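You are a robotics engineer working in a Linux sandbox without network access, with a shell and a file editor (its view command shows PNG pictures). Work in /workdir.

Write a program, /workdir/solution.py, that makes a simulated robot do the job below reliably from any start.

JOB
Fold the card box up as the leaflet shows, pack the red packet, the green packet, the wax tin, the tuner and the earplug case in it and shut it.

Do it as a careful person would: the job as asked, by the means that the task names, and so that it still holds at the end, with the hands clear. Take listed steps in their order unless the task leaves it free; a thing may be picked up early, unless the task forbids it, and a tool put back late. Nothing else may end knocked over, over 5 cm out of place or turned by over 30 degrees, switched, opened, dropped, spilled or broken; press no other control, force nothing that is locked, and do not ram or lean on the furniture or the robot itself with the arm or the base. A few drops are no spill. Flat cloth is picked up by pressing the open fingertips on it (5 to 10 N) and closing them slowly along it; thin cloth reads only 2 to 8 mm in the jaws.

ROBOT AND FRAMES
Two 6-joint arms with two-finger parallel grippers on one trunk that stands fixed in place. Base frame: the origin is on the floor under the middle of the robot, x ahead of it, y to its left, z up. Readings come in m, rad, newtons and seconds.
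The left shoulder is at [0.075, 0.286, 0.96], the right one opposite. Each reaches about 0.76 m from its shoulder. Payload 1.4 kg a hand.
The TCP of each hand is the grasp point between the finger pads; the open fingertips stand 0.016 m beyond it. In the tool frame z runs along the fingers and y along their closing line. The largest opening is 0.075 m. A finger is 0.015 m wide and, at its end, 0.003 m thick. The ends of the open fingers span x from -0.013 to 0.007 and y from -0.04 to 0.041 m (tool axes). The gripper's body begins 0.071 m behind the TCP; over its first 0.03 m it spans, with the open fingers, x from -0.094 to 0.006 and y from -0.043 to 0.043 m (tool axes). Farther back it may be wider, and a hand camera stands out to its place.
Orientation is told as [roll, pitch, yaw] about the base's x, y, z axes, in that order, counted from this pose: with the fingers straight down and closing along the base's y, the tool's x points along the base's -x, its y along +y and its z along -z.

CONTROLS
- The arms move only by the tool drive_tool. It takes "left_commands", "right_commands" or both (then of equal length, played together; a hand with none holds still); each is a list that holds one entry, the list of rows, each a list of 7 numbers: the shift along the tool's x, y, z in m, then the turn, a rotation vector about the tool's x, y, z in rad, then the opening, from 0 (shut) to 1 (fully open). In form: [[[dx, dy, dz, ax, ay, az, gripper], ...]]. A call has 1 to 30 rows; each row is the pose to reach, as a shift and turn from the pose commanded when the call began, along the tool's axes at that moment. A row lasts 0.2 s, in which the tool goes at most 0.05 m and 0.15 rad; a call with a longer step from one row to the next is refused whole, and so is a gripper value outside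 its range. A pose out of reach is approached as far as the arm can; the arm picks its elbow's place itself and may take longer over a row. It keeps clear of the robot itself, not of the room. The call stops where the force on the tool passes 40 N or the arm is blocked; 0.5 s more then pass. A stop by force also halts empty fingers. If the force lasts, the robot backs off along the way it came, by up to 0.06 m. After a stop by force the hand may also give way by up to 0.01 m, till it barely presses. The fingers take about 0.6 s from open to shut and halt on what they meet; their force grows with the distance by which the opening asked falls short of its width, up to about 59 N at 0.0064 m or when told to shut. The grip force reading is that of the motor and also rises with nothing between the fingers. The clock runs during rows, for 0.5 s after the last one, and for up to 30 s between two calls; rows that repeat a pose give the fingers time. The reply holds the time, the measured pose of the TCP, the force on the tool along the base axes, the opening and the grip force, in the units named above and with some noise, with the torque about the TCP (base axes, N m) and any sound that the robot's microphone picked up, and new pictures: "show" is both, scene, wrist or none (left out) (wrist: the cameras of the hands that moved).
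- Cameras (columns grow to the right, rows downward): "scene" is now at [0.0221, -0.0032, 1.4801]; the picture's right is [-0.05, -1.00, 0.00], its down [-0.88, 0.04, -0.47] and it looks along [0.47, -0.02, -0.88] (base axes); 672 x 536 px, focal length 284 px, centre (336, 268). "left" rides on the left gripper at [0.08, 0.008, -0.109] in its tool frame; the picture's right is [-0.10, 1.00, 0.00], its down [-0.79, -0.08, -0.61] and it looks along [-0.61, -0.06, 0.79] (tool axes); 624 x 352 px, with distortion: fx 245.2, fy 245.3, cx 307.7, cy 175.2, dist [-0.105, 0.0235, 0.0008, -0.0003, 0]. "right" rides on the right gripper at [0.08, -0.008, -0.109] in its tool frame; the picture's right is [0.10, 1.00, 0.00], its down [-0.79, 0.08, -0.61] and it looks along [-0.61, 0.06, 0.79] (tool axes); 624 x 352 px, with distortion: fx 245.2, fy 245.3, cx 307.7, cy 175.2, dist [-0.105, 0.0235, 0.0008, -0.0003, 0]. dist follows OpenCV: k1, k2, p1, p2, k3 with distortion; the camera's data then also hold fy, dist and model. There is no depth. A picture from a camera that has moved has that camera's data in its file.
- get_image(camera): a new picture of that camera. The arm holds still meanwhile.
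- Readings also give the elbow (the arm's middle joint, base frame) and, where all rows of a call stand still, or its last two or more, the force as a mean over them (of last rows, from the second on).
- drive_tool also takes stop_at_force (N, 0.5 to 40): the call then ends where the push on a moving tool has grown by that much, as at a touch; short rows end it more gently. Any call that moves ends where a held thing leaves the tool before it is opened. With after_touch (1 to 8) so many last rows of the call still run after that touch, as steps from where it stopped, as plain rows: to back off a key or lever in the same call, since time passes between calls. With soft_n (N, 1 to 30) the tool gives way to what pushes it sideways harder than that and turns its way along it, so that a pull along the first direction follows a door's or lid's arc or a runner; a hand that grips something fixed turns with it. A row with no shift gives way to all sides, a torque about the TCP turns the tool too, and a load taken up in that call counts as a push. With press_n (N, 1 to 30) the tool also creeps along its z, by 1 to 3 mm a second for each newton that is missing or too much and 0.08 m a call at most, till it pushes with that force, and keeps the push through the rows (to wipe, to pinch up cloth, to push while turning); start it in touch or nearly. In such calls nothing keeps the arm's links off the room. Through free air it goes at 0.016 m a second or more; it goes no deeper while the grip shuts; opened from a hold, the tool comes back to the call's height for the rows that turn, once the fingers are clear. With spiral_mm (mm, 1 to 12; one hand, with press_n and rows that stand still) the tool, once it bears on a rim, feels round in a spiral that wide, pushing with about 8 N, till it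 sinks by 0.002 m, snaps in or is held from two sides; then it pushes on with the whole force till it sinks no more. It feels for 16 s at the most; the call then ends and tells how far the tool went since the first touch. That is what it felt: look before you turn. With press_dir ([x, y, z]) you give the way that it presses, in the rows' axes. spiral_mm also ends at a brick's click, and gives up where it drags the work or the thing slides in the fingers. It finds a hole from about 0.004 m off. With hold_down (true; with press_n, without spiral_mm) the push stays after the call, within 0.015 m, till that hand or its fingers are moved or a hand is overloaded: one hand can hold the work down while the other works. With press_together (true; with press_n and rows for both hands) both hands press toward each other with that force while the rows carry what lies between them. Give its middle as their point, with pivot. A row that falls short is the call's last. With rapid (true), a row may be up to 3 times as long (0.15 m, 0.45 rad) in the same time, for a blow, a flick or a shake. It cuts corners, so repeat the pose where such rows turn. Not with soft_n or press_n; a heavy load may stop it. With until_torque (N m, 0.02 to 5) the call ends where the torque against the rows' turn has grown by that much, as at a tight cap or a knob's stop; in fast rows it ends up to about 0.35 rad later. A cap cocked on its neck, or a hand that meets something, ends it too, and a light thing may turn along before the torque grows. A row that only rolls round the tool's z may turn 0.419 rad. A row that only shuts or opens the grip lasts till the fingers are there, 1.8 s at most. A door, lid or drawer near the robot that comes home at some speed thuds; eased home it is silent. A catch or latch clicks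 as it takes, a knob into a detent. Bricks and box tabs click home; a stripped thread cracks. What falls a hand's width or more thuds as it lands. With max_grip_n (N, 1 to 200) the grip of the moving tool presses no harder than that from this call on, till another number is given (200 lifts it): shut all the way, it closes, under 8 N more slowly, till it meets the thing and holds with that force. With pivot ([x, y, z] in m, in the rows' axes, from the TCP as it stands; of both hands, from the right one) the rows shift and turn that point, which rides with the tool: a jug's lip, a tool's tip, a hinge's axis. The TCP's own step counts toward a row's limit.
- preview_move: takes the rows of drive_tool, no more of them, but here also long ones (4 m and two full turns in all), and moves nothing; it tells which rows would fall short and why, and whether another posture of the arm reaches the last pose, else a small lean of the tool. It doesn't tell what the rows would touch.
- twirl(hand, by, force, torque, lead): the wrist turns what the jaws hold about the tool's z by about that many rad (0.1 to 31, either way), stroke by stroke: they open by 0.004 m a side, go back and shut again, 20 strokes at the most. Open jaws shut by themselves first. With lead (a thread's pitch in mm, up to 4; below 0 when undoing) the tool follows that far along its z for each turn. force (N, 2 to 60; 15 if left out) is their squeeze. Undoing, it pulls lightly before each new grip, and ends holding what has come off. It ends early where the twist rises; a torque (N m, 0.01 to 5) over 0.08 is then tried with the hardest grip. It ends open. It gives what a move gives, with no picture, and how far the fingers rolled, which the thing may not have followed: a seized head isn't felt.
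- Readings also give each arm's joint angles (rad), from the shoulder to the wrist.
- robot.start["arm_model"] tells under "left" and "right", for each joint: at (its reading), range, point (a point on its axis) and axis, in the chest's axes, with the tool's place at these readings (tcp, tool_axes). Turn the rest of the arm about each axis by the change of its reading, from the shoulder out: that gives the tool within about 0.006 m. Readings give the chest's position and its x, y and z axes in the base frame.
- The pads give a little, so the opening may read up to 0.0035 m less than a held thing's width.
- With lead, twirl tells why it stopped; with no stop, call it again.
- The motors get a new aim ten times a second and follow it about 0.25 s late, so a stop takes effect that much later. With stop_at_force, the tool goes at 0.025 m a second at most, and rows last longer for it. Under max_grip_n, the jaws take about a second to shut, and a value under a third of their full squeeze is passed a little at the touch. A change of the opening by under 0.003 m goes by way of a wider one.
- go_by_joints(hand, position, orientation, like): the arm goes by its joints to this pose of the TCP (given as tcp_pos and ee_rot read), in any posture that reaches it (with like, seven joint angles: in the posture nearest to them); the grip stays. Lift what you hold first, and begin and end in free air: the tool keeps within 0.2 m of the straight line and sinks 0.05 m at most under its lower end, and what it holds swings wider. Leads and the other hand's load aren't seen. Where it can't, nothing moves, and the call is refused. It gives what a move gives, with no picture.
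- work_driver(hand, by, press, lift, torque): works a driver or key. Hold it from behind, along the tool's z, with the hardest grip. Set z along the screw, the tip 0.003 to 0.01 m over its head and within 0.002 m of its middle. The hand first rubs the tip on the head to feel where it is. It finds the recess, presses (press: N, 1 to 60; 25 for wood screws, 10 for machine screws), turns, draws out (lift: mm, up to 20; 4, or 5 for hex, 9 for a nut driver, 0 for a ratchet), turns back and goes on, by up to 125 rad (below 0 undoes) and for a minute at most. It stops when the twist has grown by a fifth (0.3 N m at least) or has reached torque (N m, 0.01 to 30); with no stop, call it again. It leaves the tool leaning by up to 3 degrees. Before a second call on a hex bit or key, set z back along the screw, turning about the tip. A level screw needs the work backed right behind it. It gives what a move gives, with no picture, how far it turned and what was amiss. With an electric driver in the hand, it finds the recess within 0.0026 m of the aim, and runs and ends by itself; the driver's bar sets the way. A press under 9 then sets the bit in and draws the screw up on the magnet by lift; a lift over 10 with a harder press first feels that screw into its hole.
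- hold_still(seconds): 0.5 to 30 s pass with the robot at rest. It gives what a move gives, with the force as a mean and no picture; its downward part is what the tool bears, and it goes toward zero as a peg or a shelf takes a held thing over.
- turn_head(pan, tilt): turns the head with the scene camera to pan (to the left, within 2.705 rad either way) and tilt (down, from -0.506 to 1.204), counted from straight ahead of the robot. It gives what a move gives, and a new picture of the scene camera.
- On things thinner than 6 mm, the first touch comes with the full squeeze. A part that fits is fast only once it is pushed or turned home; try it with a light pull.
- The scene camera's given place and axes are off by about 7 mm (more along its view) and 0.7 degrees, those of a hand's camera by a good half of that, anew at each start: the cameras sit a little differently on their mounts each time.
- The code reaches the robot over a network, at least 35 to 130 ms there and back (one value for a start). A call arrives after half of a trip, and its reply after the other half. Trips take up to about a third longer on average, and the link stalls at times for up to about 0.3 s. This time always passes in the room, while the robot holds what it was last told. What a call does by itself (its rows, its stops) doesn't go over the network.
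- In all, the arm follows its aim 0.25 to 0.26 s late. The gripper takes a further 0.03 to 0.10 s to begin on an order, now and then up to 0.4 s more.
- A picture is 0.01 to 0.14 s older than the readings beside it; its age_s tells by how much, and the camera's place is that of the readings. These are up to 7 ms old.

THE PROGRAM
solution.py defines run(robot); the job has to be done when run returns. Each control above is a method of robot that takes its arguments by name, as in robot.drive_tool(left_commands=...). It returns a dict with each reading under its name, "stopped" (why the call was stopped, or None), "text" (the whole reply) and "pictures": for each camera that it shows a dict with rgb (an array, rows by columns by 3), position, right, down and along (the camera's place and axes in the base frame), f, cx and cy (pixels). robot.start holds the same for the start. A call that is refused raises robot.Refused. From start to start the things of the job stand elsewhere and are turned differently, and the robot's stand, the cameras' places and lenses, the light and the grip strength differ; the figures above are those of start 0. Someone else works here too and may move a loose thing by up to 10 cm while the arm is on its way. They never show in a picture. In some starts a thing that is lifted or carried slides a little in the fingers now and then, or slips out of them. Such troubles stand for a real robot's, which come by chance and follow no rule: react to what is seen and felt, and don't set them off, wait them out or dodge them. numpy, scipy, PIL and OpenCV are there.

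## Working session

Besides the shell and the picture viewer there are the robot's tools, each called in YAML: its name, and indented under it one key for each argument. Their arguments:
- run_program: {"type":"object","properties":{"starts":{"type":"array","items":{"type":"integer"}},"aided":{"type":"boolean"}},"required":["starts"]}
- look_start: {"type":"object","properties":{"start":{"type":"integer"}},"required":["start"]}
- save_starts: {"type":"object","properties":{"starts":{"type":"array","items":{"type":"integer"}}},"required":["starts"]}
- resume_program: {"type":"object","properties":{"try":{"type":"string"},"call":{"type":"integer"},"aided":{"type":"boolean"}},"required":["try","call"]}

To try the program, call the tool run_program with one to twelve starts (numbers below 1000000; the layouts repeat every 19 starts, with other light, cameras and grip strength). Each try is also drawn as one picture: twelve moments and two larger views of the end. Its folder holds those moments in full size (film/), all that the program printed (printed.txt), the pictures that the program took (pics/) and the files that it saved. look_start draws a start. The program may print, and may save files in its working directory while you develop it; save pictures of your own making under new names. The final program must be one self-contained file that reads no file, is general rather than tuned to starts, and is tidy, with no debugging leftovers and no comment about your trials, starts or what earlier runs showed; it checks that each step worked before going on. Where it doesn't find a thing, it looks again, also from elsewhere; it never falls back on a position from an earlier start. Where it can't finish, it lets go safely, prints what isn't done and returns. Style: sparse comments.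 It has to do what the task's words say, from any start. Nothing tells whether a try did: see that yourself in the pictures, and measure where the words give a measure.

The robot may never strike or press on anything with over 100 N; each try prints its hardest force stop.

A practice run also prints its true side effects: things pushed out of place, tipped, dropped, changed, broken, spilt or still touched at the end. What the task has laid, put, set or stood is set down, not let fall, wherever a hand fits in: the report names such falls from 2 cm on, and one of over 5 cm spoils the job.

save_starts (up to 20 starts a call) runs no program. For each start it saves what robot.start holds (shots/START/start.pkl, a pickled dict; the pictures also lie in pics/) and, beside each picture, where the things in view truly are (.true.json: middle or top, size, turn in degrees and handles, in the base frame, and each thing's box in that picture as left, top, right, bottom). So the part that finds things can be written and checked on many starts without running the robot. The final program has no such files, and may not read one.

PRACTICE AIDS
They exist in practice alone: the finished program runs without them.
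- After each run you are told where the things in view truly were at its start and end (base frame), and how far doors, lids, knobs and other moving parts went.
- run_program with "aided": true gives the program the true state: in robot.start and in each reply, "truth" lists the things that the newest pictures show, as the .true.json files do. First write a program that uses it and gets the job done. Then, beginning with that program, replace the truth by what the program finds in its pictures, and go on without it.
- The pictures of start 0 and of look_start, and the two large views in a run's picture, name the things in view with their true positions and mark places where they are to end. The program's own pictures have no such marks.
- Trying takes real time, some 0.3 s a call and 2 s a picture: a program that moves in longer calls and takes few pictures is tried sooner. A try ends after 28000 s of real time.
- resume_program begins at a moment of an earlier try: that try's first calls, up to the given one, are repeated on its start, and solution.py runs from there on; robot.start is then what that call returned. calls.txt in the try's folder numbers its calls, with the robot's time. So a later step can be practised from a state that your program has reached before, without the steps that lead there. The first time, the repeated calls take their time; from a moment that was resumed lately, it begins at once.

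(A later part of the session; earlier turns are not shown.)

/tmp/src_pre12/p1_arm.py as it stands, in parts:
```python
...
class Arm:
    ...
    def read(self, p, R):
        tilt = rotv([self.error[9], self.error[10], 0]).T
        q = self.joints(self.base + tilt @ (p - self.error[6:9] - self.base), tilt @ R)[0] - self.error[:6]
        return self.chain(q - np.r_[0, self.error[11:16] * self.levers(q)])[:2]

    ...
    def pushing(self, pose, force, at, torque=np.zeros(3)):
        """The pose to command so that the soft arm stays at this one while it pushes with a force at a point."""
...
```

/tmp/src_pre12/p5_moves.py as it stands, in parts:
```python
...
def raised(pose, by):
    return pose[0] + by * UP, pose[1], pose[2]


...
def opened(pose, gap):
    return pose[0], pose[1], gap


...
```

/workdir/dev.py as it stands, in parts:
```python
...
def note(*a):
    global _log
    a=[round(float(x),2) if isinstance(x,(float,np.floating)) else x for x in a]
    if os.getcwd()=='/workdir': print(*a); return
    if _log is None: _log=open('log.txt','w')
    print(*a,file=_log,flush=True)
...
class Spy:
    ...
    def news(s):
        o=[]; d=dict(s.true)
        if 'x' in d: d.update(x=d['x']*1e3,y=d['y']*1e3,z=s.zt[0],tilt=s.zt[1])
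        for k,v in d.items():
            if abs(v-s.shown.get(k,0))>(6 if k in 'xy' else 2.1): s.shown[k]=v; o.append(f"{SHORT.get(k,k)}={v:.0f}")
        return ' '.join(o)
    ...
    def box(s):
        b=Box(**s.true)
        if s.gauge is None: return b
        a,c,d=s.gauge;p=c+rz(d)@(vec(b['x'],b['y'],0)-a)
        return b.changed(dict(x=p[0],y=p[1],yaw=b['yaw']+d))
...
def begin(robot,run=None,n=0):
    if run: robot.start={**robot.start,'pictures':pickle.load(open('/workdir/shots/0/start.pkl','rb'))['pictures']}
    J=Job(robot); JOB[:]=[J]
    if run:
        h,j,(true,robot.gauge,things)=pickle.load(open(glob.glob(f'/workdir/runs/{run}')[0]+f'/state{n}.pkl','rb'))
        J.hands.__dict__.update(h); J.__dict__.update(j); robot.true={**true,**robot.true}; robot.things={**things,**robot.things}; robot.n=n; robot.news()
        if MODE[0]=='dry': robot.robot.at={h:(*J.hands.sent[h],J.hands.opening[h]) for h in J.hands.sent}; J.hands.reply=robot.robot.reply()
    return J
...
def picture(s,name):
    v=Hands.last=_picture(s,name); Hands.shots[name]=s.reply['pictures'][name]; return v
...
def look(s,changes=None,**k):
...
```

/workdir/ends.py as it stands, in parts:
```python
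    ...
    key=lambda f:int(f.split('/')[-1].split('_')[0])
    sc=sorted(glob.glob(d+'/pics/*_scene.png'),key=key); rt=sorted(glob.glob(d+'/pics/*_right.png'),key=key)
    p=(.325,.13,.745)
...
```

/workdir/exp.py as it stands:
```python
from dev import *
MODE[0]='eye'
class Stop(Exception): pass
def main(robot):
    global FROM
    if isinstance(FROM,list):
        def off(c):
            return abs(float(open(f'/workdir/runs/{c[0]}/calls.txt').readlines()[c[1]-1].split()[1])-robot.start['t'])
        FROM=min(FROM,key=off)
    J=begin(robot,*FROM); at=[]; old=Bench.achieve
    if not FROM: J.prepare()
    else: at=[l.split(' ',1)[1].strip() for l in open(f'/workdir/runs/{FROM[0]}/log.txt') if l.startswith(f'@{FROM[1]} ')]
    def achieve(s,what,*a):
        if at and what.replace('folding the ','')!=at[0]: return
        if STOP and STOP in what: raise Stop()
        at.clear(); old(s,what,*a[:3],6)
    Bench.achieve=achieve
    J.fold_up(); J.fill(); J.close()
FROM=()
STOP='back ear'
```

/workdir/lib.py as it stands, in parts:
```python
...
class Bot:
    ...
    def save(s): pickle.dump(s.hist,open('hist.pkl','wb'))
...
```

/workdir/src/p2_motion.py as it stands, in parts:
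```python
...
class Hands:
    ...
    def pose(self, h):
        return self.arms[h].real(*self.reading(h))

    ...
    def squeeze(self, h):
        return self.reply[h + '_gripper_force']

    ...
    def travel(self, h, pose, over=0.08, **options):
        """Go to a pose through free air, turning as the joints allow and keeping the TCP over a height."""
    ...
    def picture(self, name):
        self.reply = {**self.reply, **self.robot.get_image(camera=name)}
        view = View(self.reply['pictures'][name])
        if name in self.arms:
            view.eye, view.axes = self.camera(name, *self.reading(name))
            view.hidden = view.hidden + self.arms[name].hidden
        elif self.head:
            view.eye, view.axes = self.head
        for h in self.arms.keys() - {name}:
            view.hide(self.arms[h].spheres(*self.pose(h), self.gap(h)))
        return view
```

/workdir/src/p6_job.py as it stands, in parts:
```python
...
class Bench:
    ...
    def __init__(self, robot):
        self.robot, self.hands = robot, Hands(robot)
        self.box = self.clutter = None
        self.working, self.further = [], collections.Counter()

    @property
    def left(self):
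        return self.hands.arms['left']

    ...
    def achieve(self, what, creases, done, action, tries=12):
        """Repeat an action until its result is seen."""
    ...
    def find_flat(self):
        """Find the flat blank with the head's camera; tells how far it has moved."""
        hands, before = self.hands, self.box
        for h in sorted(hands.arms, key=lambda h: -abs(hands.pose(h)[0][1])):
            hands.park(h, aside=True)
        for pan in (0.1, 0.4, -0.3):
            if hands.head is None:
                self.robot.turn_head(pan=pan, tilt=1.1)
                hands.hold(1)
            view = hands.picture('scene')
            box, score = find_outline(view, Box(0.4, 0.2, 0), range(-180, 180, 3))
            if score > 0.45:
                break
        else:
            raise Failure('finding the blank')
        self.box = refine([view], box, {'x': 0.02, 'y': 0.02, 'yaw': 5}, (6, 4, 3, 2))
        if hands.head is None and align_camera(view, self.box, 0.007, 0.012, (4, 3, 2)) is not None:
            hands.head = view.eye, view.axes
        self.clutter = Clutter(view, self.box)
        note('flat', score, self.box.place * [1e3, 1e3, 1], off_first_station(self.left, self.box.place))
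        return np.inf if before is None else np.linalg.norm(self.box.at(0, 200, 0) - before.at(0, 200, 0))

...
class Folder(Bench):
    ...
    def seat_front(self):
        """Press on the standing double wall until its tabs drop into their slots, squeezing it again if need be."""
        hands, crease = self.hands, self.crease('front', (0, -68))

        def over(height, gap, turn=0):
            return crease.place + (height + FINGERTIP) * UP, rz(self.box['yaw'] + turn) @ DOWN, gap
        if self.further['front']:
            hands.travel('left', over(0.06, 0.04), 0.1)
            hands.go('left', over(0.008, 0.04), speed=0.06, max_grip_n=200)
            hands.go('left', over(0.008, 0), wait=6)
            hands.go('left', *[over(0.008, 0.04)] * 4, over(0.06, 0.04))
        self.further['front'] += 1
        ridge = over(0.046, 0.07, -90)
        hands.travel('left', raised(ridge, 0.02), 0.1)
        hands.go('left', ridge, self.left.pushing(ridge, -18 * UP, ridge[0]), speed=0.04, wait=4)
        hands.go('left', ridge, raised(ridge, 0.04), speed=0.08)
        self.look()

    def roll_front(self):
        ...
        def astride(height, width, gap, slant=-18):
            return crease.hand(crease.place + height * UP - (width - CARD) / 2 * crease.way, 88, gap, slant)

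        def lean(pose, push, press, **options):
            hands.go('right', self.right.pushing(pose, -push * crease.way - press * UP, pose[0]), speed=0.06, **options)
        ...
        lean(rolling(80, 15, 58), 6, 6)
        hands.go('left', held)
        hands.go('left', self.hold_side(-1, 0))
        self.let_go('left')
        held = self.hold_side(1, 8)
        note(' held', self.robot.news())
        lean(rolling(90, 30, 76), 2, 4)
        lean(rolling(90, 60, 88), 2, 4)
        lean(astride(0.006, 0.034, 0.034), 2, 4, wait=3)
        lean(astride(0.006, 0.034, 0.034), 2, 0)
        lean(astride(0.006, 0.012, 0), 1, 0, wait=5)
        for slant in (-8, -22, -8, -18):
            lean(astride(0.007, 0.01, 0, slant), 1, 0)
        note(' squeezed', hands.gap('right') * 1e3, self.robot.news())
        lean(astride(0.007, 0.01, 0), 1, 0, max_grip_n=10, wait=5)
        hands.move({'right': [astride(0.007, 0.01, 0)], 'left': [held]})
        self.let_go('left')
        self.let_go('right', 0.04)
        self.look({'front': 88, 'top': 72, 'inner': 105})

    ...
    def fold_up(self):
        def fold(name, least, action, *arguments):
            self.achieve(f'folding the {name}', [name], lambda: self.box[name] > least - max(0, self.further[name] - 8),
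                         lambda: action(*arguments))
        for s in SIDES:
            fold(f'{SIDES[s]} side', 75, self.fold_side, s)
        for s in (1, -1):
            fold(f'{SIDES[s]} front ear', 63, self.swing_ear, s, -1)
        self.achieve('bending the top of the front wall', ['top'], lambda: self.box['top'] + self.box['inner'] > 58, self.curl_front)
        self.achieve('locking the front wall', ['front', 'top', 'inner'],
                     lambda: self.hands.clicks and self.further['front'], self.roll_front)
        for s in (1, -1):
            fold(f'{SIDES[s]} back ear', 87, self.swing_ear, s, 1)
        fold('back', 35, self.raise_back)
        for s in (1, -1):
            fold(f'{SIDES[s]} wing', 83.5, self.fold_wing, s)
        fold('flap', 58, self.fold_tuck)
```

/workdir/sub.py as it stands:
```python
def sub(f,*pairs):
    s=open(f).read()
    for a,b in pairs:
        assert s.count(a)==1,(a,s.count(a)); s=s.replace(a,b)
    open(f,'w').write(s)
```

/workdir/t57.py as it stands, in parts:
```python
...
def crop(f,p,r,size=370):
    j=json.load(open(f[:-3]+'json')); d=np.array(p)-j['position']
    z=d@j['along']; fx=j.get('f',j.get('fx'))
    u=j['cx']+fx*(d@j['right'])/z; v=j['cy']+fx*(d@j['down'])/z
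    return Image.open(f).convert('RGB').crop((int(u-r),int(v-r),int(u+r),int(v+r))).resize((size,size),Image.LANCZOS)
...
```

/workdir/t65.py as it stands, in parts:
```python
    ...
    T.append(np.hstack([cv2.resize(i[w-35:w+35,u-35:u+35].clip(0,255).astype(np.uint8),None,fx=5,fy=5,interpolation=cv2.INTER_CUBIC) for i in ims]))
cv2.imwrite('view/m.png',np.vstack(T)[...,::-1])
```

```bash
cd /workdir; for s in 615 612 614 603; do echo == $s; awk '/locking the front/{p=1} p' runs/125_start$s/log.txt | cut -c1-150; done
```

```text
== 615
@201 locking the front wall
 lift 55.0 43
  > y=307 front=23 top=65 inner=9 !front-12
@216 locking the front wall
 lift 55.0 38
  > rs=73 front=39
@232 locking the front wall
  > x=367 y=162 yaw=-19 rs=80 front=36
 held y=181 rfe=89 rs=92 front=82 top=78 inner=14 lfe=89 ls=86
 squeezed 9.5 y=174 front=90 top=69 inner=111 ls=89
  > top=81 inner=98
@277 locking the front wall
  > top=90 inner=89 !top-8
ERR ['fold_up:538', 'fold:528'] Stop()
END 284 calls 433 s wall 18 s cpu
== 612
@211 locking the front wall
 lift 55.0 43
  > inner=8 top=68 front=24 ?front24
@226 locking the front wall
  > x=360 y=158 yaw=-21
 held y=179 rfe=89 inner=11 top=79 rs=92 front=82 lfe=89 ls=86
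 squeezed 9.9 inner=110 top=70 front=90 ls=90
  > y=170 inner=98 top=81 ?inner97
@268 locking the front wall
  > inner=88 top=91 !top-9
ERR ['fold_up:538', 'fold:528'] Stop()
END 275 calls 444 s wall 19 s cpu
== 614
@204 locking the front wall
 lift 55.0 43
  > y=304 front=23 top=63 inner=14 ?front22
@222 locking the front wall
  > x=380 y=160 yaw=-20 !top+7
 held y=181 front=83 top=73 rs=92 rfe=89 inner=20 ls=85 lfe=88
 squeezed 9.5 front=90 top=69 inner=111 ls=90 rbe=-2
  > y=173 top=81 inner=98 ?front90 ?inner97
@264 locking the front wall
  > top=90 inner=89 !top-8
ERR ['fold_up:538', 'fold:528'] Stop()
END 271 calls 430 s wall 18 s cpu
== 603
@190 locking the front wall
 lift 55.0 42
  > y=317 front=23 top=65 inner=9
@206 locking the front wall
  > x=376 y=169 yaw=-20 rs=83
 held y=191 rs=92 front=82 rfe=89 top=76 inner=14 ls=86 lfe=89
 squeezed 11.0 front=89 top=72 inner=102 ls=90
  > y=178 !x-3 !top+16 ?front86 ?inner104
@251 locking the front wall
  >  !x-3 !top+17
@258 locking the front wall
  > rs=88 inner=107 !x-3 !top+19 !ls+6
@269 locking the front wall
  >  !front-8 !top+19 !ls+6
@280 locking the front wall
  >  !front-7 !top+15 !ls+5
ERR ['fold_up:535', 'achieve:38'] Failure('locking the front wall')
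END 291 calls 463 s wall 28 s cpu
```

```bash
cd /workdir && awk '$1>=222' runs/125_start603/trace.txt | grep -v "watch:" | cut -c1-150; echo; for s in 615 612 614; do grep -A17 -m1 "hold_side:3" runs/125_start$s/trace.txt | tail -10 | cut -c1-130;  grep -E "click|seat_front" runs/125_start$s/trace.txt | cut -c1-150; echo; done
```

```text
222 roll_front:377 l(-17,34,7) e(-2,-0,2) F(3,3,-2) g0.0/37 y=183 front=89 rfe=108 top=68 inner=13 lfe=108
223 hold_side:320 l(-102,75,64) e(0,0,3) F(1,-1,1) g29.5/0 
224 hold_side:321 l(-99,60,26) e(-3,2,1) F(0,-0,2) g2.5/52 rfe=103 ls=84 lbe=1 lfe=99
225 hold_side:322 l(-94,61,26) e(-9,1,1) F(-4,0,1) g2.1/52 front=86 top=71 ls=92 lfe=90
226 roll_front:378 l(-94,61,27) e(-3,3,1) F(-1,1,0) g2.1/52 rs=83
227 let_go:169 l(-90,74,61) e(-1,-1,-0) F(0,-0,-3) g25.3/0 front=82 rfe=96 top=76 ls=86
228 hold_side:320 l(104,78,67) e(2,3,6) F(6,2,1) g30.3/0 y=190
229 hold_side:321 l(95,60,28) e(-1,2,3) F(1,1,-0) g2.2/52 inner=16 z=6 tilt=3
230 hold_side:322 l(88,61,26) e(16,-3,30) F(4,3,9) g2.3/52 rs=92 rfe=89 z=-0 tilt=0
231 lean:368 r(25,-40,36) e(3,15,21) F(0,-2,4) g37.3/0 top=93 inner=18 ls=90
232 lean:368 r(26,-39,35) e(0,0,0) F(-0,-4,4) g28.7/1 front=88 top=98 inner=27 stopped in row 2 (right hand): the held thing left the tool; the comman
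233 lean:368 r(26,-42,33) e(4,15,26) F(-1,2,6) g24.7/4 inner=32
234 lean:368 r(27,-37,22) e(4,16,28) F(-2,-2,7) g33.9/1 inner=35
235 lean:368 r(28,-37,23) e(-1,6,10) F(-0,-5,5) g33.9/2 
236 lean:368 r(29,-45,21) e(-0,14,11) F(-0,-1,2) g17.4/49 top=92 inner=68
237 lean:368 r(32,-47,22) e(1,13,11) F(-2,0,-0) g15.9/41 top=85 inner=79
238 lean:368 r(29,-46,23) e(0,14,12) F(1,2,2) g14.7/36 top=82 inner=84
239 lean:368 r(32,-48,22) e(2,12,10) F(-4,-7,4) g14.0/31 top=78 inner=90
240 lean:368 r(29,-48,23) e(0,13,12) F(1,1,4) g11.0/52 top=72 inner=102
241 lean:368 r(29,-48,23) e(0,13,12) F(-0,3,2) g11.7/13 
242 roll_front:391 r(29,-49,22) e(-1,18,14) F(1,-3,4) g11.7/13 l(91,60,28) e(0,2,3) F(2,3,2) g2.3/52 
243 let_go:169 l(87,71,56) e(-2,-4,-6) F(-3,-2,-1) g24.9/0 
244 let_go:169 r(18,-71,41) e(1,-2,-5) F(1,6,-1) g40.0/0 y=178
252 seat_front:338 l(3,-72,70) e(3,-3,2) F(1,1,2) g70.2/0 
253 seat_front:339 l(-1,-71,48) e(27,0,32) F(-1,-1,20) g70.2/0 
254 seat_front:340 l(-3,-68,83) e(-3,-0,-4) F(-3,2,-1) g70.2/0 
259 seat_front:332 l(1,-68,64) e(1,-0,3) F(1,1,2) g40.4/0 
260 seat_front:333 l(1,-69,12) e(1,-0,3) F(1,0,1) g40.4/0 
261 seat_front:334 l(1,-68,11) e(1,0,2) F(-0,1,1) g8.1/52 rs=88 inner=109
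262 seat_front:335 l(-2,-66,59) e(-2,2,-2) F(1,-0,-1) g40.7/0 
263 seat_front:338 l(2,-69,69) e(2,-1,1) F(0,0,1) g69.8/0 
264 seat_front:339 l(-0,-71,48) e(27,1,32) F(-0,1,20) g69.8/0 
265 seat_front:340 l(-2,-67,84) e(-2,1,-3) F(0,-0,-2) g69.9/0 
270 seat_front:332 l(1,-68,64) e(1,0,3) F(-3,1,1) g40.5/0 
271 seat_front:333 l(1,-68,12) e(1,0,3) F(1,0,2) g40.5/0 
272 seat_front:334 l(1,-68,12) e(1,1,3) F(1,0,1) g8.1/52 
273 seat_front:335 l(-1,-68,60) e(-1,0,-2) F(-1,1,-3) g40.7/0 
274 seat_front:338 l(2,-68,69) e(2,0,2) F(-0,-0,1) g70.0/0 
275 seat_front:339 l(1,-70,48) e(28,2,32) F(-2,1,20) g70.0/0 
276 seat_front:340 l(-2,-68,84) e(-2,0,-3) F(0,1,-1) g70.0/0 
281 seat_front:332 l(2,-70,65) e(2,-2,3) F(1,1,2) g40.2/0 
282 seat_front:333 l(1,-69,13) e(1,-1,3) F(1,-1,1) g40.2/0 
283 seat_front:334 l(1,-69,12) e(1,-1,3) F(1,1,2) g8.5/52 
284 seat_front:335 l(-2,-68,60) e(-1,-0,-2) F(-2,1,-2) g40.4/0 
285 seat_front:338 l(1,-67,70) e(1,1,3) F(-0,0,2) g70.1/0 
286 seat_front:339 l(-1,-69,48) e(27,2,33) F(-2,0,19) g70.0/0 
287 seat_front:340 l(-2,-67,85) e(-2,1,-3) F(0,-1,-1) g70.1/0 

257 lean:368 r(24,-41,35) e(2,14,20) F(-2,-7,5) g40.5/2 top=91 inner=21 ls=90
258 lean:368 r(24,-41,34) e(0,0,0) F(-0,6,-0) g28.5/2 front=88 top=96 inner=31 stopped in row 2 (right hand): the held thing left 
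259 lean:368 r(23,-43,27) e(1,14,20) F(0,-7,5) g24.1/5 inner=44
260 lean:368 r(24,-38,16) e(2,14,21) F(0,-3,3) g34.4/1 
261 lean:368 r(26,-38,17) e(-3,4,4) F(-0,-5,2) g34.4/2 
262 lean:368 r(26,-46,16) e(-3,13,6) F(-1,2,2) g17.7/44 top=85 inner=79
263 lean:368 r(28,-48,17) e(-2,12,6) F(-1,4,0) g14.7/31 top=77 inner=92
264 lean:368 r(24,-50,17) e(-5,11,6) F(1,2,2) g10.9/43 top=70 inner=107
265 lean:368 r(28,-54,20) e(-2,7,8) F(-3,4,2) g9.4/37 front=90 inner=110 z=6 tilt=4
266 lean:368 r(26,-55,16) e(-3,6,5) F(2,2,3) g9.5/37 z=0 tilt=0
270 let_go:169 r(15,-71,38) e(-2,-2,-9) F(0,1,-2) g39.9/0 y=170 top=81 inner=98 z=0 tilt=0 heard: click, click
278 seat_front:338 l(1,-69,70) e(1,-1,2) F(1,1,1) g70.1/0 
279 seat_front:339 l(-1,-69,47) e(26,0,33) F(-1,-0,19) g70.0/0 top=90 inner=89
280 seat_front:340 l(-3,-67,84) e(-2,1,-4) F(0,0,-1) g70.1/0 

251 lean:368 r(25,-40,37) e(3,14,20) F(-1,-4,6) g35.1/3 inner=22 top=91 ls=90
252 lean:368 r(26,-43,35) e(3,14,26) F(-1,-8,8) g25.9/6 inner=46 top=86 front=86
253 lean:368 r(27,-37,17) e(4,15,21) F(-1,-3,4) g34.0/0 inner=44 top=98 front=88
254 lean:368 r(28,-36,18) e(-1,6,5) F(-1,-5,3) g34.1/2 
255 lean:368 r(28,-45,18) e(-1,14,8) F(0,-2,2) g16.8/56 inner=81 top=84
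256 lean:368 r(32,-49,18) e(2,11,7) F(-1,1,1) g11.3/46 inner=104 top=71
257 lean:368 r(31,-49,19) e(2,12,8) F(1,3,2) g10.6/41 inner=107
258 lean:368 r(33,-52,20) e(2,9,9) F(-2,-1,2) g10.0/38 yaw=-18 z=4 tilt=3
259 lean:368 r(30,-51,19) e(1,10,8) F(2,8,1) g9.9/36 inner=110 z=-0 tilt=0
260 lean:368 r(30,-51,18) e(1,10,7) F(1,4,1) g10.3/11 
263 let_go:169 r(17,-70,44) e(-0,-1,-2) F(1,0,0) g40.2/0 inner=98 z=0 tilt=0 heard: click, click
269 seat_front:338 l(2,-67,72) e(2,1,4) F(0,-0,3) g69.3/0 
270 seat_front:339 l(-2,-69,47) e(23,1,30) F(-3,1,16) g69.2/0 inner=88 top=91
271 seat_front:340 l(-2,-67,85) e(-2,1,-3) F(-0,1,-1) g69.3/0 

247 lean:368 r(24,-38,33) e(3,17,17) F(-0,-3,2) g37.6/1 front=87 top=94 ls=89
248 lean:368 r(26,-43,29) e(4,14,22) F(-0,-7,5) g22.8/4 top=98 inner=45
249 lean:368 r(27,-36,17) e(5,16,22) F(0,-1,5) g34.6/1 
250 lean:368 r(29,-39,18) e(0,3,5) F(-1,-5,3) g34.3/2 inner=48
251 lean:368 r(29,-45,19) e(-0,15,9) F(-0,-0,1) g16.9/49 top=86 inner=78
252 lean:368 r(31,-47,20) e(1,13,8) F(-1,3,0) g11.7/51 front=89 top=71 inner=103
253 lean:368 r(29,-47,21) e(0,14,10) F(2,10,0) g10.5/47 inner=107
254 lean:368 r(33,-50,23) e(2,10,12) F(-2,8,2) g9.9/42 inner=109 z=6 tilt=3
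255 lean:368 r(30,-51,20) e(1,10,9) F(3,6,3) g9.5/41 z=0 tilt=0
256 lean:368 r(29,-52,20) e(-0,9,9) F(1,2,1) g10.0/13 
259 let_go:169 r(18,-69,45) e(1,-0,-2) F(1,7,-1) g40.4/0 inner=98 z=0 tilt=0 heard: click, click
265 seat_front:338 l(1,-68,70) e(1,-0,2) F(-1,2,0) g69.9/0 
266 seat_front:339 l(-0,-69,46) e(26,1,30) F(-1,-0,18) g69.8/0 top=90 inner=89
267 seat_front:340 l(-2,-66,84) e(-2,1,-3) F(1,0,-1) g69.9/0 
```

```bash
cd /workdir && cat sub.py; python - <<'E'
from sub import sub
f='src/p6_job.py'
s=open(f).read()
old=s[s.index("        if self.further['front']:\n"):s.index("        self.further['front'] += 1\n")]
new='''        if self.further['front'] and not hands.clicks:
            pinched = over(0.012, 0)
            hands.travel('left', over(0.06, 0.04), 0.1)
            hands.go('left', opened(pinched, 0.04), speed=0.06, max_grip_n=200)
            hands.go('left', pinched, wait=6)
            # A light grip keeps the tabs over their slots while it drags the inner wall down.
            hands.go('left', pinched, max_grip_n=10, wait=4)
            hands.go('left', self.left.pushing(pinched, -20 * UP, pinched[0]), speed=0.04, wait=3)
            hands.go('left', over(0.007, 0), *[over(0.007, 0.04)] * 5, over(0.06, 0.04))
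'''
s=s.replace(old,new)
old=s[s.index("        lean(astride(0.006, 0.034, 0.034), 2, 4, wait=3)\n"):s.index("        lean(astride(0.007, 0.01, 0), 1, 0, max_grip_n=10, wait=5)\n")]
new='''        for width in (0.034, 0.028, 0.026, 0.024):
            lean(astride(0.006, width, width), 2, 4, wait=3)
            lean(astride(0.006, width, width), 2, 0)
            lean(astride(0.006, 0.012, 0), 1, 0, wait=5)
            for slant in (-8, -22, -8, -18):
                lean(astride(0.007, 0.01, 0, slant), 1, 0)
            note(' squeezed', hands.gap('right') * 1e3, self.robot.news())
            # Jaws that stay wider than the double wall have the tabs stuck on the floor and need a deeper bite.
            if hands.gap('right') < 0.0105:
                break
'''
s=s.replace(old,new)
open(f,'w').write(s)
E
sed -i "s/^FROM=.*/FROM=[('125_start603',258),('125_start603',206)]/" exp.py; sed -n '258,330p' runs/119_start612/calls.txt | awk '{printf "%s%s ", $1, substr($4,1,2)}'
```

```text
def sub(f,*pairs):
    s=open(f).read()
    for a,b in pairs:
        assert s.count(a)==1,(a,s.count(a)); s=s.replace(a,b)
    open(f,'w').write(s)
258dr 259dr 260ge 261ge 262ge 263dr 264dr 265dr 266dr 267ge 268ge 269ge 270dr 271dr 272dr 273dr 274dr 275dr 276dr 277dr 278ge 279ge 280ge 281dr 282dr 283dr 284dr 285dr 286dr 287dr 288dr 289dr 290dr 291dr 292dr 293dr 294dr 295dr 296dr 297dr 298dr 299dr 300dr 301dr 302dr 303dr 304dr 305dr 306dr 307dr 308dr 309dr 310dr 311dr 312ge 313ge 314ge 315dr 316dr 317dr 318dr 319dr 320ge 321ge 322ge 323dr 324dr 325dr 326dr 327ho 328dr 329dr 330ge 
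```

resume_program:
  try: "125_start603"
  call: 258
  aided: true

```text
start 603: the program ran to its end; ended at 639 s after 13 calls; force stops 0; side effects: none; picture: runs/126_start603/film.png
truly, at the start (base frame, m): card box middle [0.35, 0.199, 0.721], turned -63.0 degrees; red packet middle [0.359, -0.051, 0.734], turned -24.0 degrees; card box inside top [0.352, 0.2, 0.723], turned -63.0 degrees; green packet middle [0.44, -0.087, 0.734], turned -24.0 degrees; wax tin middle [0.329, -0.114, 0.734], turned -24.0 degrees; tuner middle [0.411, -0.151, 0.734], turned -24.0 degrees; earplug case middle [0.343, -0.195, 0.734], turned -24.0 degrees; card box right side middle [0.403, 0.098, 0.721], turned to 0.0 degrees (shut 90.0, open 0.0); card box front wall middle [0.267, 0.156, 0.721], turned to -0.0 degrees (shut 90.0, open 0.0); card box back wall middle [0.434, 0.243, 0.721], turned to -0.0 degrees (shut 90.0, open 0.0); goods tray middle [0.37, -0.132, 0.726], turned -24.0 degrees; card box right front ear middle [0.317, 0.054, 0.721], turned to -0.0 degrees (shut 90.0, open 0.0); card box wall top middle [0.244, 0.144, 0.721], turned to -0.0 degrees (shut 90.0, open 0.0); card box right back ear middle [0.486, 0.141, 0.721], turned to 0.0 degrees (shut 90.0, open 0.0); card box inner wall middle [0.221, 0.132, 0.721], turned to 0.0 degrees (shut 90.0, open 0.0); card box left side middle [0.298, 0.301, 0.721], turned to 0.0 degrees (shut 90.0, open 0.0)
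truly, at the end (base frame, m): card box middle [0.376, 0.179, 0.722], turned -21.0 degrees; red packet middle [0.359, -0.051, 0.734], turned -24.0 degrees; card box inside top [0.377, 0.181, 0.723], turned -21.0 degrees; green packet middle [0.44, -0.087, 0.734], turned -24.0 degrees; wax tin middle [0.329, -0.114, 0.734], turned -24.0 degrees; tuner middle [0.411, -0.151, 0.734], turned -24.0 degrees; card box left lid wing middle [0.344, 0.39, 0.722], turned to 0.2 degrees (shut 90.0, open 0.0); card box left back ear middle [0.324, 0.299, 0.744], turned to 1.1 degrees (shut 90.0, open 0.0); goods tray middle [0.37, -0.132, 0.726], turned -24.0 degrees; card box lid middle [0.441, 0.351, 0.721], turned to 0.1 degrees (shut 90.0, open 0.0); card box lid flap middle [0.47, 0.43, 0.722], turned to 0.0 degrees (shut 90.0, open 0.0); card box left side middle [0.29, 0.211, 0.744], turned to 89.1 degrees (shut 90.0, open 0.0); card box back wall middle [0.409, 0.267, 0.722], turned to -0.1 degrees (shut 90.0, open 0.0); card box wall top middle [0.352, 0.115, 0.767], turned to 89.7 degrees (shut 90.0, open 0.0); card box right back ear middle [0.495, 0.234, 0.744], turned to -0.5 degrees (shut 90.0, open 0.0); card box right lid wing middle [0.539, 0.317, 0.722], turned to 0.7 degrees (shut 90.0, open 0.0)
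truly, parts that move: card box right side turns from 90 (shut) to 0 (open) degrees: 0 at the start, -0.1 to 138.7 on the way, 89.9 at the end; card box front wall turns from 90 (shut) to 0 (open) degrees: -0 at the start, -0.2 to 93.9 on the way, 89.4 at the end; card box back wall turns from 90 (shut) to 0 (open) degrees: -0 at the start, -0.5 to 0.9 on the way, -0.1 at the end; card box right front ear turns from 90 (shut) to 0 (open) degrees: -0 at the start, -6 to 123.5 on the way, 89.6 at the end; card box wall top turns from 90 (shut) to 0 (open) degrees: -0 at the start, -0 to 111.1 on the way, 89.7 at the end; card box right back ear turns from 90 (shut) to 0 (open) degrees: 0 at the start, -6.2 to 0.4 on the way, -0.5 at the end; card box inner wall turns from 90 (shut) to 0 (open) degrees: 0 at the start, 0 to 110.9 on the way, 89.4 at the end; card box left side turns from 90 (shut) to 0 (open) degrees: 0 at the start, -0.1 to 138.4 on the way, 89.1 at the end
```

resume_program:
  try: "125_start603"
  call: 206
  aided: true

```text
start 603: the program ran to its end; ended at 616 s after 56 calls; force stops 0; side effects: none; picture: runs/127_start603/film.png
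truly, at the start (base frame, m): card box middle [0.35, 0.199, 0.721], turned -63.0 degrees; red packet middle [0.359, -0.051, 0.734], turned -24.0 degrees; card box inside top [0.352, 0.2, 0.723], turned -63.0 degrees; green packet middle [0.44, -0.087, 0.734], turned -24.0 degrees; wax tin middle [0.329, -0.114, 0.734], turned -24.0 degrees; tuner middle [0.411, -0.151, 0.734], turned -24.0 degrees; earplug case middle [0.343, -0.195, 0.734], turned -24.0 degrees; card box right side middle [0.403, 0.098, 0.721], turned to 0.0 degrees (shut 90.0, open 0.0); card box front wall middle [0.267, 0.156, 0.721], turned to -0.0 degrees (shut 90.0, open 0.0); card box back wall middle [0.434, 0.243, 0.721], turned to -0.0 degrees (shut 90.0, open 0.0); goods tray middle [0.37, -0.132, 0.726], turned -24.0 degrees; card box right front ear middle [0.317, 0.054, 0.721], turned to -0.0 degrees (shut 90.0, open 0.0); card box wall top middle [0.244, 0.144, 0.721], turned to -0.0 degrees (shut 90.0, open 0.0); card box right back ear middle [0.486, 0.141, 0.721], turned to 0.0 degrees (shut 90.0, open 0.0); card box inner wall middle [0.221, 0.132, 0.721], turned to 0.0 degrees (shut 90.0, open 0.0); card box left side middle [0.298, 0.301, 0.721], turned to 0.0 degrees (shut 90.0, open 0.0)
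truly, at the end (base frame, m): card box middle [0.374, 0.175, 0.722], turned -19.0 degrees; red packet middle [0.359, -0.051, 0.734], turned -24.0 degrees; card box inside top [0.375, 0.177, 0.723], turned -19.0 degrees; green packet middle [0.44, -0.087, 0.734], turned -24.0 degrees; wax tin middle [0.329, -0.114, 0.734], turned -24.0 degrees; tuner middle [0.411, -0.151, 0.734], turned -24.0 degrees; card box left lid wing middle [0.336, 0.385, 0.722], turned to 0.2 degrees (shut 90.0, open 0.0); card box left back ear middle [0.318, 0.293, 0.744], turned to 1.2 degrees (shut 90.0, open 0.0); goods tray middle [0.37, -0.132, 0.726], turned -24.0 degrees; card box lid middle [0.434, 0.349, 0.721], turned to 0.1 degrees (shut 90.0, open 0.0); card box lid flap middle [0.461, 0.429, 0.721], turned to -0.0 degrees (shut 90.0, open 0.0); card box back wall middle [0.405, 0.264, 0.722], turned to -0.2 degrees (shut 90.0, open 0.0); card box left side middle [0.287, 0.205, 0.744], turned to 89.4 degrees (shut 90.0, open 0.0); card box wall top middle [0.352, 0.11, 0.767], turned to 90.4 degrees (shut 90.0, open 0.0); card box right back ear middle [0.491, 0.234, 0.744], turned to -0.7 degrees (shut 90.0, open 0.0); card box right lid wing middle [0.533, 0.318, 0.722], turned to 0.8 degrees (shut 90.0, open 0.0)
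truly, parts that move: card box right side turns from 90 (shut) to 0 (open) degrees: 0 at the start, -0.1 to 138.7 on the way, 90.2 at the end; card box front wall turns from 90 (shut) to 0 (open) degrees: -0 at the start, -0.2 to 94 on the way, 89.4 at the end; card box back wall turns from 90 (shut) to 0 (open) degrees: -0 at the start, -1.2 to 1.3 on the way, -0.2 at the end; card box right front ear turns from 90 (shut) to 0 (open) degrees: -0 at the start, -6 to 123.5 on the way, 89.6 at the end; card box wall top turns from 90 (shut) to 0 (open) degrees: -0 at the start, -0 to 111.1 on the way, 90.4 at the end; card box right back ear turns from 90 (shut) to 0 (open) degrees: 0 at the start, -6.2 to 0.4 on the way, -0.7 at the end; card box inner wall turns from 90 (shut) to 0 (open) degrees: 0 at the start, 0 to 108.2 on the way, 88.7 at the end; card box left side turns from 90 (shut) to 0 (open) degrees: 0 at the start, -0.1 to 138.4 on the way, 89.4 at the end
```

```bash
cd /workdir; grep -v "watch:" runs/126_start603/trace.txt | cut -c1-150; tail -3 runs/126_start603/log.txt; awk '$1>=230' runs/127_start603/trace.txt | grep -v "watch:" | cut -c1-150
```

```text
259 seat_front:333 l(1,-69,64) e(1,-0,2) F(0,1,1) g40.4/0 x=376 y=178 yaw=-20 rs=91 front=89 rfe=90 top=72 inner=100 ls=90 lfe=90
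260 seat_front:334 l(1,-69,16) e(1,-1,2) F(-2,1,2) g40.4/0 
261 seat_front:335 l(1,-68,15) e(1,-0,2) F(-1,0,0) g8.4/52 top=69 inner=111
262 seat_front:337 l(1,-68,15) e(1,0,2) F(2,-0,2) g9.3/13 
263 seat_front:338 l(0,-68,9) e(16,-5,29) F(-0,-0,16) g9.1/10 top=82 inner=98 heard: click, click
264 seat_front:339 l(-4,-66,57) e(-3,2,-4) F(1,-0,-3) g40.4/0 
265 seat_front:342 l(1,-67,70) e(1,1,2) F(-2,2,1) g70.1/0 
266 seat_front:343 l(-0,-69,46) e(27,3,30) F(2,1,16) g70.0/0 top=90 inner=90
267 seat_front:344 l(-1,-67,85) e(-1,1,-3) F(-0,0,-1) g70.1/0 
  > top=90 inner=89 !top-8
ERR ['fold_up:546', 'fold:536'] Stop()
END 271 calls 433 s wall 1 s cpu
230 hold_side:322 l(88,62,26) e(16,-2,30) F(2,2,10) g1.9/52 rs=92 rfe=89 z=-0 tilt=0
231 lean:372 r(24,-40,35) e(3,15,20) F(-0,-3,5) g37.7/0 top=92 inner=19 ls=90
232 lean:372 r(25,-42,31) e(3,14,24) F(-1,-6,5) g25.5/3 front=88 top=98 inner=35
233 lean:372 r(26,-38,21) e(4,15,27) F(-1,-2,5) g34.0/1 
234 lean:372 r(28,-37,23) e(-1,5,10) F(-1,5,-0) g34.5/2 
235 lean:372 r(28,-46,22) e(-1,13,12) F(-2,2,4) g16.0/47 top=87 inner=76
236 lean:372 r(31,-49,22) e(1,11,11) F(-1,0,1) g14.1/37 top=79 inner=88
237 lean:372 r(30,-49,23) e(1,12,12) F(0,5,3) g13.3/32 top=76 inner=94
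238 lean:372 r(31,-50,22) e(1,10,11) F(-2,-1,2) g11.5/52 top=72 inner=101
239 lean:372 r(29,-50,22) e(-0,11,11) F(2,-2,4) g10.7/51 top=70 inner=105
240 lean:372 r(25,-55,4) e(3,1,10) F(-1,-3,3) g27.6/0 
241 lean:372 r(28,-51,8) e(-1,-5,-4) F(1,-2,-1) g27.6/0 
242 lean:372 r(28,-55,8) e(-1,5,-2) F(0,10,1) g9.1/52 y=183 inner=108
243 lean:372 r(30,-58,12) e(-0,3,1) F(-1,5,-3) g8.8/52 top=73 z=8 tilt=4
244 lean:372 r(26,-59,8) e(-2,2,-2) F(2,7,1) g8.9/52 z=-0 tilt=0
245 lean:372 r(30,-61,12) e(-1,-0,1) F(-3,-6,1) g8.8/52 z=8 tilt=5
246 lean:372 r(26,-59,8) e(-3,2,-3) F(1,4,-0) g8.9/52 z=0 tilt=0
247 lean:372 r(26,-59,8) e(-3,2,-3) F(0,-1,-0) g9.1/14 
248 roll_front:399 r(27,-60,9) e(-2,7,0) F(1,9,-1) g9.1/14 l(88,54,29) e(-2,-4,3) F(2,-1,-0) g2.2/52 
249 let_go:169 l(89,71,59) e(-0,-4,-3) F(0,1,-3) g25.2/0 y=176 top=76 inner=104
250 let_go:169 r(19,-69,41) e(1,0,-5) F(-0,5,-2) g39.9/0 top=81 inner=98 heard: click, click
256 seat_front:342 l(1,-68,70) e(1,-0,2) F(1,0,1) g70.1/0 
257 seat_front:343 l(-0,-71,46) e(27,-0,32) F(1,-0,17) g70.0/0 top=90 inner=89
258 seat_front:344 l(-3,-67,84) e(-3,1,-4) F(-1,1,0) g70.1/0 
```

```bash
cd /workdir; python - <<'E'
from sub import sub
sub('src/p6_job.py',
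("        self.working, self.further = [], collections.Counter()\n","        self.working, self.further, self.seated = [], collections.Counter(), False\n"),
("        hands.go('left', ridge, raised(ridge, 0.04), speed=0.08)\n","        self.seated = hands.clicks > 0\n        hands.go('left', ridge, raised(ridge, 0.04), speed=0.08)\n"),
("""['front', 'top', 'inner'],
                     lambda: self.hands.clicks and self.further['front'], self.roll_front)""","""['front', 'top', 'inner'], lambda: self.seated, self.roll_front)"""))
from PIL import Image, ImageDraw
import glob
d='runs/119_start612/pics/'
ns=[int(f[-13:-10]) for f in sorted(glob.glob(d+'*_scene.png'))]
calls=[l.split() for l in open('runs/119_start612/calls.txt')]
ge=[int(c[0]) for c in calls if c[3] in('get_image','turn_head')]
pics=sorted(glob.glob(d+'*.png'))[3:]
print(len(ge),len(pics))
m=dict(zip(ge[::-1],pics[::-1]))
W=Image.new('RGB',(1500,500))
for i,c in enumerate((260,267,278,312)):
    s=Image.open(m[c]).crop((200,190,380,340)).resize((300,250),Image.LANCZOS)
    r=Image.open(m[c+1]).rotate(180).crop((215,150,395,250)).resize((450,250),Image.LANCZOS)
    x=(i%2)*750;y=(i//2)*250
    W.paste(s,(x,y));W.paste(r,(x+300,y));ImageDraw.Draw(W).text((x+3,y+3),str(c),fill=(255,255,0))
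W.save('view/m.png')
E
cp exp.py exp_steps.py; cat > exp.py <<'E'
from dev import *
MODE[0]='eye'
def main(robot):
    J=begin(robot,'125_start615',232); H=J.hands; H.lost=set(H.arms)
    J.look({'front':88,'top':72,'inner':105})
    J.achieve('locking the front wall',['front','top','inner'],lambda: J.seated,J.roll_front,4)
E
```

```text
162 162
```

View /workdir/view/m.png

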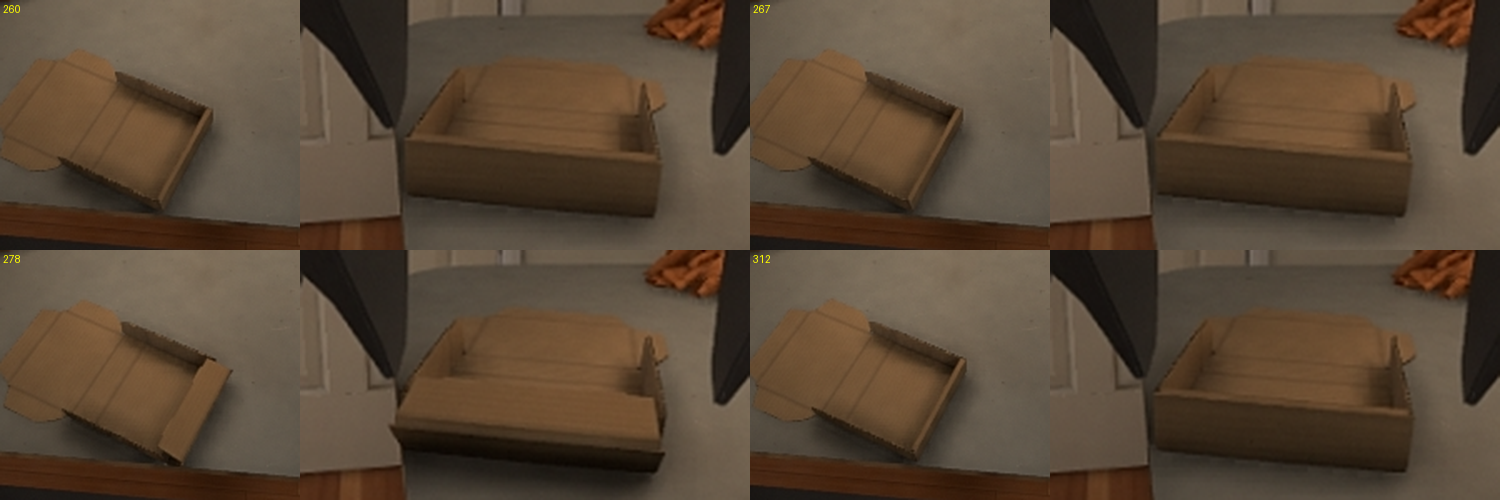

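resume_program:
  try: "119_start615"
  call: 242
  aided: true

```text
start 615: the program ran to its end; ended at 640 s after 46 calls; force stops 0; side effects: none; picture: runs/128_start615/film.png
truly, at the start (base frame, m): card box middle [0.386, 0.158, 0.721], turned -97.0 degrees; red packet middle [0.536, -0.289, 0.734], turned -156.0 degrees; card box inside top [0.388, 0.158, 0.723], turned -97.0 degrees; green packet middle [0.455, -0.325, 0.734], turned -156.0 degrees; wax tin middle [0.509, -0.224, 0.734], turned -156.0 degrees; tuner middle [0.427, -0.261, 0.734], turned -156.0 degrees; earplug case middle [0.441, -0.18, 0.734], turned -156.0 degrees; card box right front ear middle [0.277, 0.056, 0.721], turned to -0.0 degrees (shut 90.0, open 0.0); card box right side middle [0.373, 0.045, 0.721], turned to 0.0 degrees (shut 90.0, open 0.0); card box front wall middle [0.292, 0.169, 0.721], turned to -0.0 degrees (shut 90.0, open 0.0); card box wall top middle [0.267, 0.172, 0.721], turned to -0.0 degrees (shut 90.0, open 0.0); card box inner wall middle [0.241, 0.175, 0.721], turned to 0.0 degrees (shut 90.0, open 0.0); card box right back ear middle [0.466, 0.034, 0.721], turned to 0.0 degrees (shut 90.0, open 0.0); card box back wall middle [0.48, 0.147, 0.721], turned to -0.0 degrees (shut 90.0, open 0.0); card box left front ear middle [0.303, 0.283, 0.721], turned to -0.0 degrees (shut 90.0, open 0.0); card box left side middle [0.399, 0.272, 0.721], turned to 0.0 degrees (shut 90.0, open 0.0)
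truly, at the end (base frame, m): card box middle [0.364, 0.159, 0.722], turned -21.0 degrees; red packet middle [0.536, -0.289, 0.734], turned -156.0 degrees; card box inside top [0.364, 0.161, 0.723], turned -21.0 degrees; green packet middle [0.455, -0.325, 0.734], turned -156.0 degrees; wax tin middle [0.509, -0.224, 0.734], turned -156.0 degrees; earplug case middle [0.441, -0.18, 0.734], turned -156.0 degrees; card box left lid wing middle [0.333, 0.37, 0.722], turned to 0.9 degrees (shut 90.0, open 0.0); card box left back ear middle [0.312, 0.28, 0.744], turned to 0.3 degrees (shut 90.0, open 0.0); card box lid flap middle [0.46, 0.41, 0.722], turned to 0.0 degrees (shut 90.0, open 0.0); card box lid middle [0.429, 0.331, 0.721], turned to 0.1 degrees (shut 90.0, open 0.0); card box back wall middle [0.398, 0.248, 0.722], turned to -0.2 degrees (shut 90.0, open 0.0); card box left side middle [0.278, 0.192, 0.744], turned to 89.2 degrees (shut 90.0, open 0.0); goods tray middle [0.468, -0.243, 0.726], turned -156.0 degrees; card box wall top middle [0.339, 0.095, 0.766], turned to 90.7 degrees (shut 90.0, open 0.0); card box front wall middle [0.338, 0.092, 0.744], turned to 89.4 degrees (shut 90.0, open 0.0); card box inner wall middle [0.341, 0.099, 0.744], turned to 88.4 degrees (shut 90.0, open 0.0)
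truly, parts that move: card box right front ear turns from 90 (shut) to 0 (open) degrees: -0 at the start, -0 to 96 on the way, 89.6 at the end; card box right side turns from 90 (shut) to 0 (open) degrees: 0 at the start, 0 to 91.9 on the way, 91.2 at the end; card box front wall turns from 90 (shut) to 0 (open) degrees: -0 at the start, -0 to 90.9 on the way, 89.4 at the end; card box wall top turns from 90 (shut) to 0 (open) degrees: -0 at the start, -0 to 90.7 on the way, 90.7 at the end; card box inner wall turns from 90 (shut) to 0 (open) degrees: 0 at the start, 0 to 109.3 on the way, 88.4 at the end; card box right back ear turns from 90 (shut) to 0 (open) degrees: 0 at the start, -1 to 0.9 on the way, -0.7 at the end; card box back wall turns from 90 (shut) to 0 (open) degrees: -0 at the start, -0.8 to 1.1 on the way, -0.2 at the end; card box left front ear turns from 90 (shut) to 0 (open) degrees: -0 at the start, -0 to 96 on the way, 89.6 at the end
```

```bash
cd /workdir; cat runs/128_start615/log.txt | cut -c1-150; grep -v "watch:" runs/128_start615/trace.txt | cut -c1-140 | head -64
```

```text
  > front=50 !front-10 !top+22 !inner+57
@237 locking the front wall
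 held y=170 rfe=90 rs=92 front=84 inner=56 lfe=89
 squeezed 8.8 front=90 top=72 inner=108 ls=88
  > y=159 top=81 inner=98
@271 locking the front wall
  > top=91 inner=88 !top-9 !inner+9
END 278 calls 80 s wall 3 s cpu
238 pin:241 l(-15,37,27) e(-0,2,2) F(-2,-1,2) g0.0/39 x=359 y=162 yaw=-21 rfe=83 rs=85 front=50 top=64 inner=48 lfe=83 ls=85
239 pin:242 l(-16,39,1) e(1,-22,45) F(2,4,20) g0.0/38 
240 roll_front:375 r(25,-124,83) e(0,0,1) F(-0,1,1) g72.1/0 
241 roll_front:376 r(30,-80,44) e(0,-2,2) F(-0,-2,2) g72.1/0 
242 roll_front:377 r(31,-49,67) e(8,-28,-31) F(-1,-7,1) g70.1/1 rfe=96 front=91 top=57 inner=46 lfe=96
243 lean:373 r(29,-53,45) e(11,-26,-15) F(1,-11,4) g49.0/2 
244 lean:373 r(27,-55,29) e(13,-11,4) F(1,-7,1) g44.2/1 rfe=89 front=86 top=61 inner=55 lfe=89
245 roll_front:382 l(-17,36,5) e(-2,1,1) F(0,-1,0) g0.0/38 y=169
246 hold_side:320 l(-99,73,65) e(2,-2,4) F(2,2,-1) g29.9/0 
247 hold_side:321 l(-97,60,25) e(-2,1,0) F(-1,-0,2) g2.4/50 inner=63 z=6 tilt=4
248 hold_side:322 l(-90,60,26) e(-5,0,0) F(-3,-1,1) g2.3/50 top=64 inner=54 ls=92 z=0 tilt=0
249 roll_front:383 l(-90,60,26) e(0,2,1) F(-1,2,1) g2.3/50 
250 let_go:169 l(-88,72,60) e(1,-2,-2) F(0,-1,-1) g25.2/0 ls=86
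251 hold_side:320 l(100,81,62) e(-2,6,1) F(-9,-4,1) g30.1/0 
252 hold_side:321 l(97,63,27) e(1,5,1) F(3,2,0) g2.3/50 top=62 inner=60 z=6 tilt=4
253 hold_side:322 l(91,63,24) e(19,-1,27) F(4,3,8) g2.3/50 rs=92 inner=56 z=-0 tilt=0
254 lean:373 r(22,-49,23) e(0,6,8) F(-1,-5,1) g37.0/1 top=72 inner=61
255 lean:373 r(21,-52,16) e(-2,5,8) F(-1,-4,5) g26.4/2 top=79 inner=75 ls=88
256 lean:373 r(22,-48,4) e(-0,5,9) F(-0,-4,3) g33.9/0 inner=66
257 lean:373 r(24,-47,6) e(-5,-5,-6) F(-1,7,-2) g34.3/2 
258 lean:373 r(25,-61,7) e(-4,-1,-3) F(0,6,-0) g8.7/50 front=90 top=71 inner=109
259 lean:373 r(29,-64,9) e(-2,-3,-2) F(-2,-3,-1) g8.6/50 yaw=-18 z=4 tilt=3
260 lean:373 r(25,-65,7) e(-3,-3,-4) F(2,-6,1) g8.9/50 z=-0 tilt=0
261 lean:373 r(28,-66,9) e(-3,-5,-2) F(-3,0,-1) g8.7/50 z=4 tilt=3
262 lean:373 r(24,-65,7) e(-5,-4,-4) F(1,2,0) g8.8/50 z=-0 tilt=0
263 lean:373 r(24,-65,7) e(-5,-3,-4) F(0,-3,-1) g9.1/13 
264 roll_front:400 r(25,-66,8) e(-4,2,-1) F(-1,3,-0) g9.1/13 l(90,58,28) e(-1,-0,2) F(0,-1,0) g2.4/50 
265 let_go:169 l(88,72,58) e(-1,-2,-3) F(-0,-1,-0) g25.4/0 y=162 top=75 inner=105 z=4
266 let_go:169 r(18,-69,43) e(1,1,-3) F(1,1,-1) g40.2/0 yaw=-21 top=81 inner=98 z=0 heard: click, click
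272 seat_front:342 l(2,-67,69) e(2,1,1) F(-3,1,2) g70.0/0 
273 seat_front:343 l(-0,-69,47) e(27,0,33) F(-2,0,18) g69.9/0 top=91 inner=88
274 seat_front:345 l(1,-67,84) e(1,1,-3) F(2,0,-0) g70.0/0 
```

```bash
cd /workdir && cat > exp.py <<'E'
from dev import *
MODE[0]='eye'
def main(robot):
    J=begin(robot,'125_start615',232); H=J.hands; H.lost=set(H.arms)
    for c in ('scene','right','left'): H.picture(c)
    b=robot.box()
    for h in H.arms:
        p,R=H.pose(h); print(h,'tip',(p+R[:,2]*FINGERTIP-b.at(0,0,0))@rz(b['yaw'])*1e3,R[:,2]@rz(b['yaw'])*100,H.gap(h)*1e3,H.squeeze(h))
    print(robot.start['text'][-200:])
E
```

```text
(no output)
```

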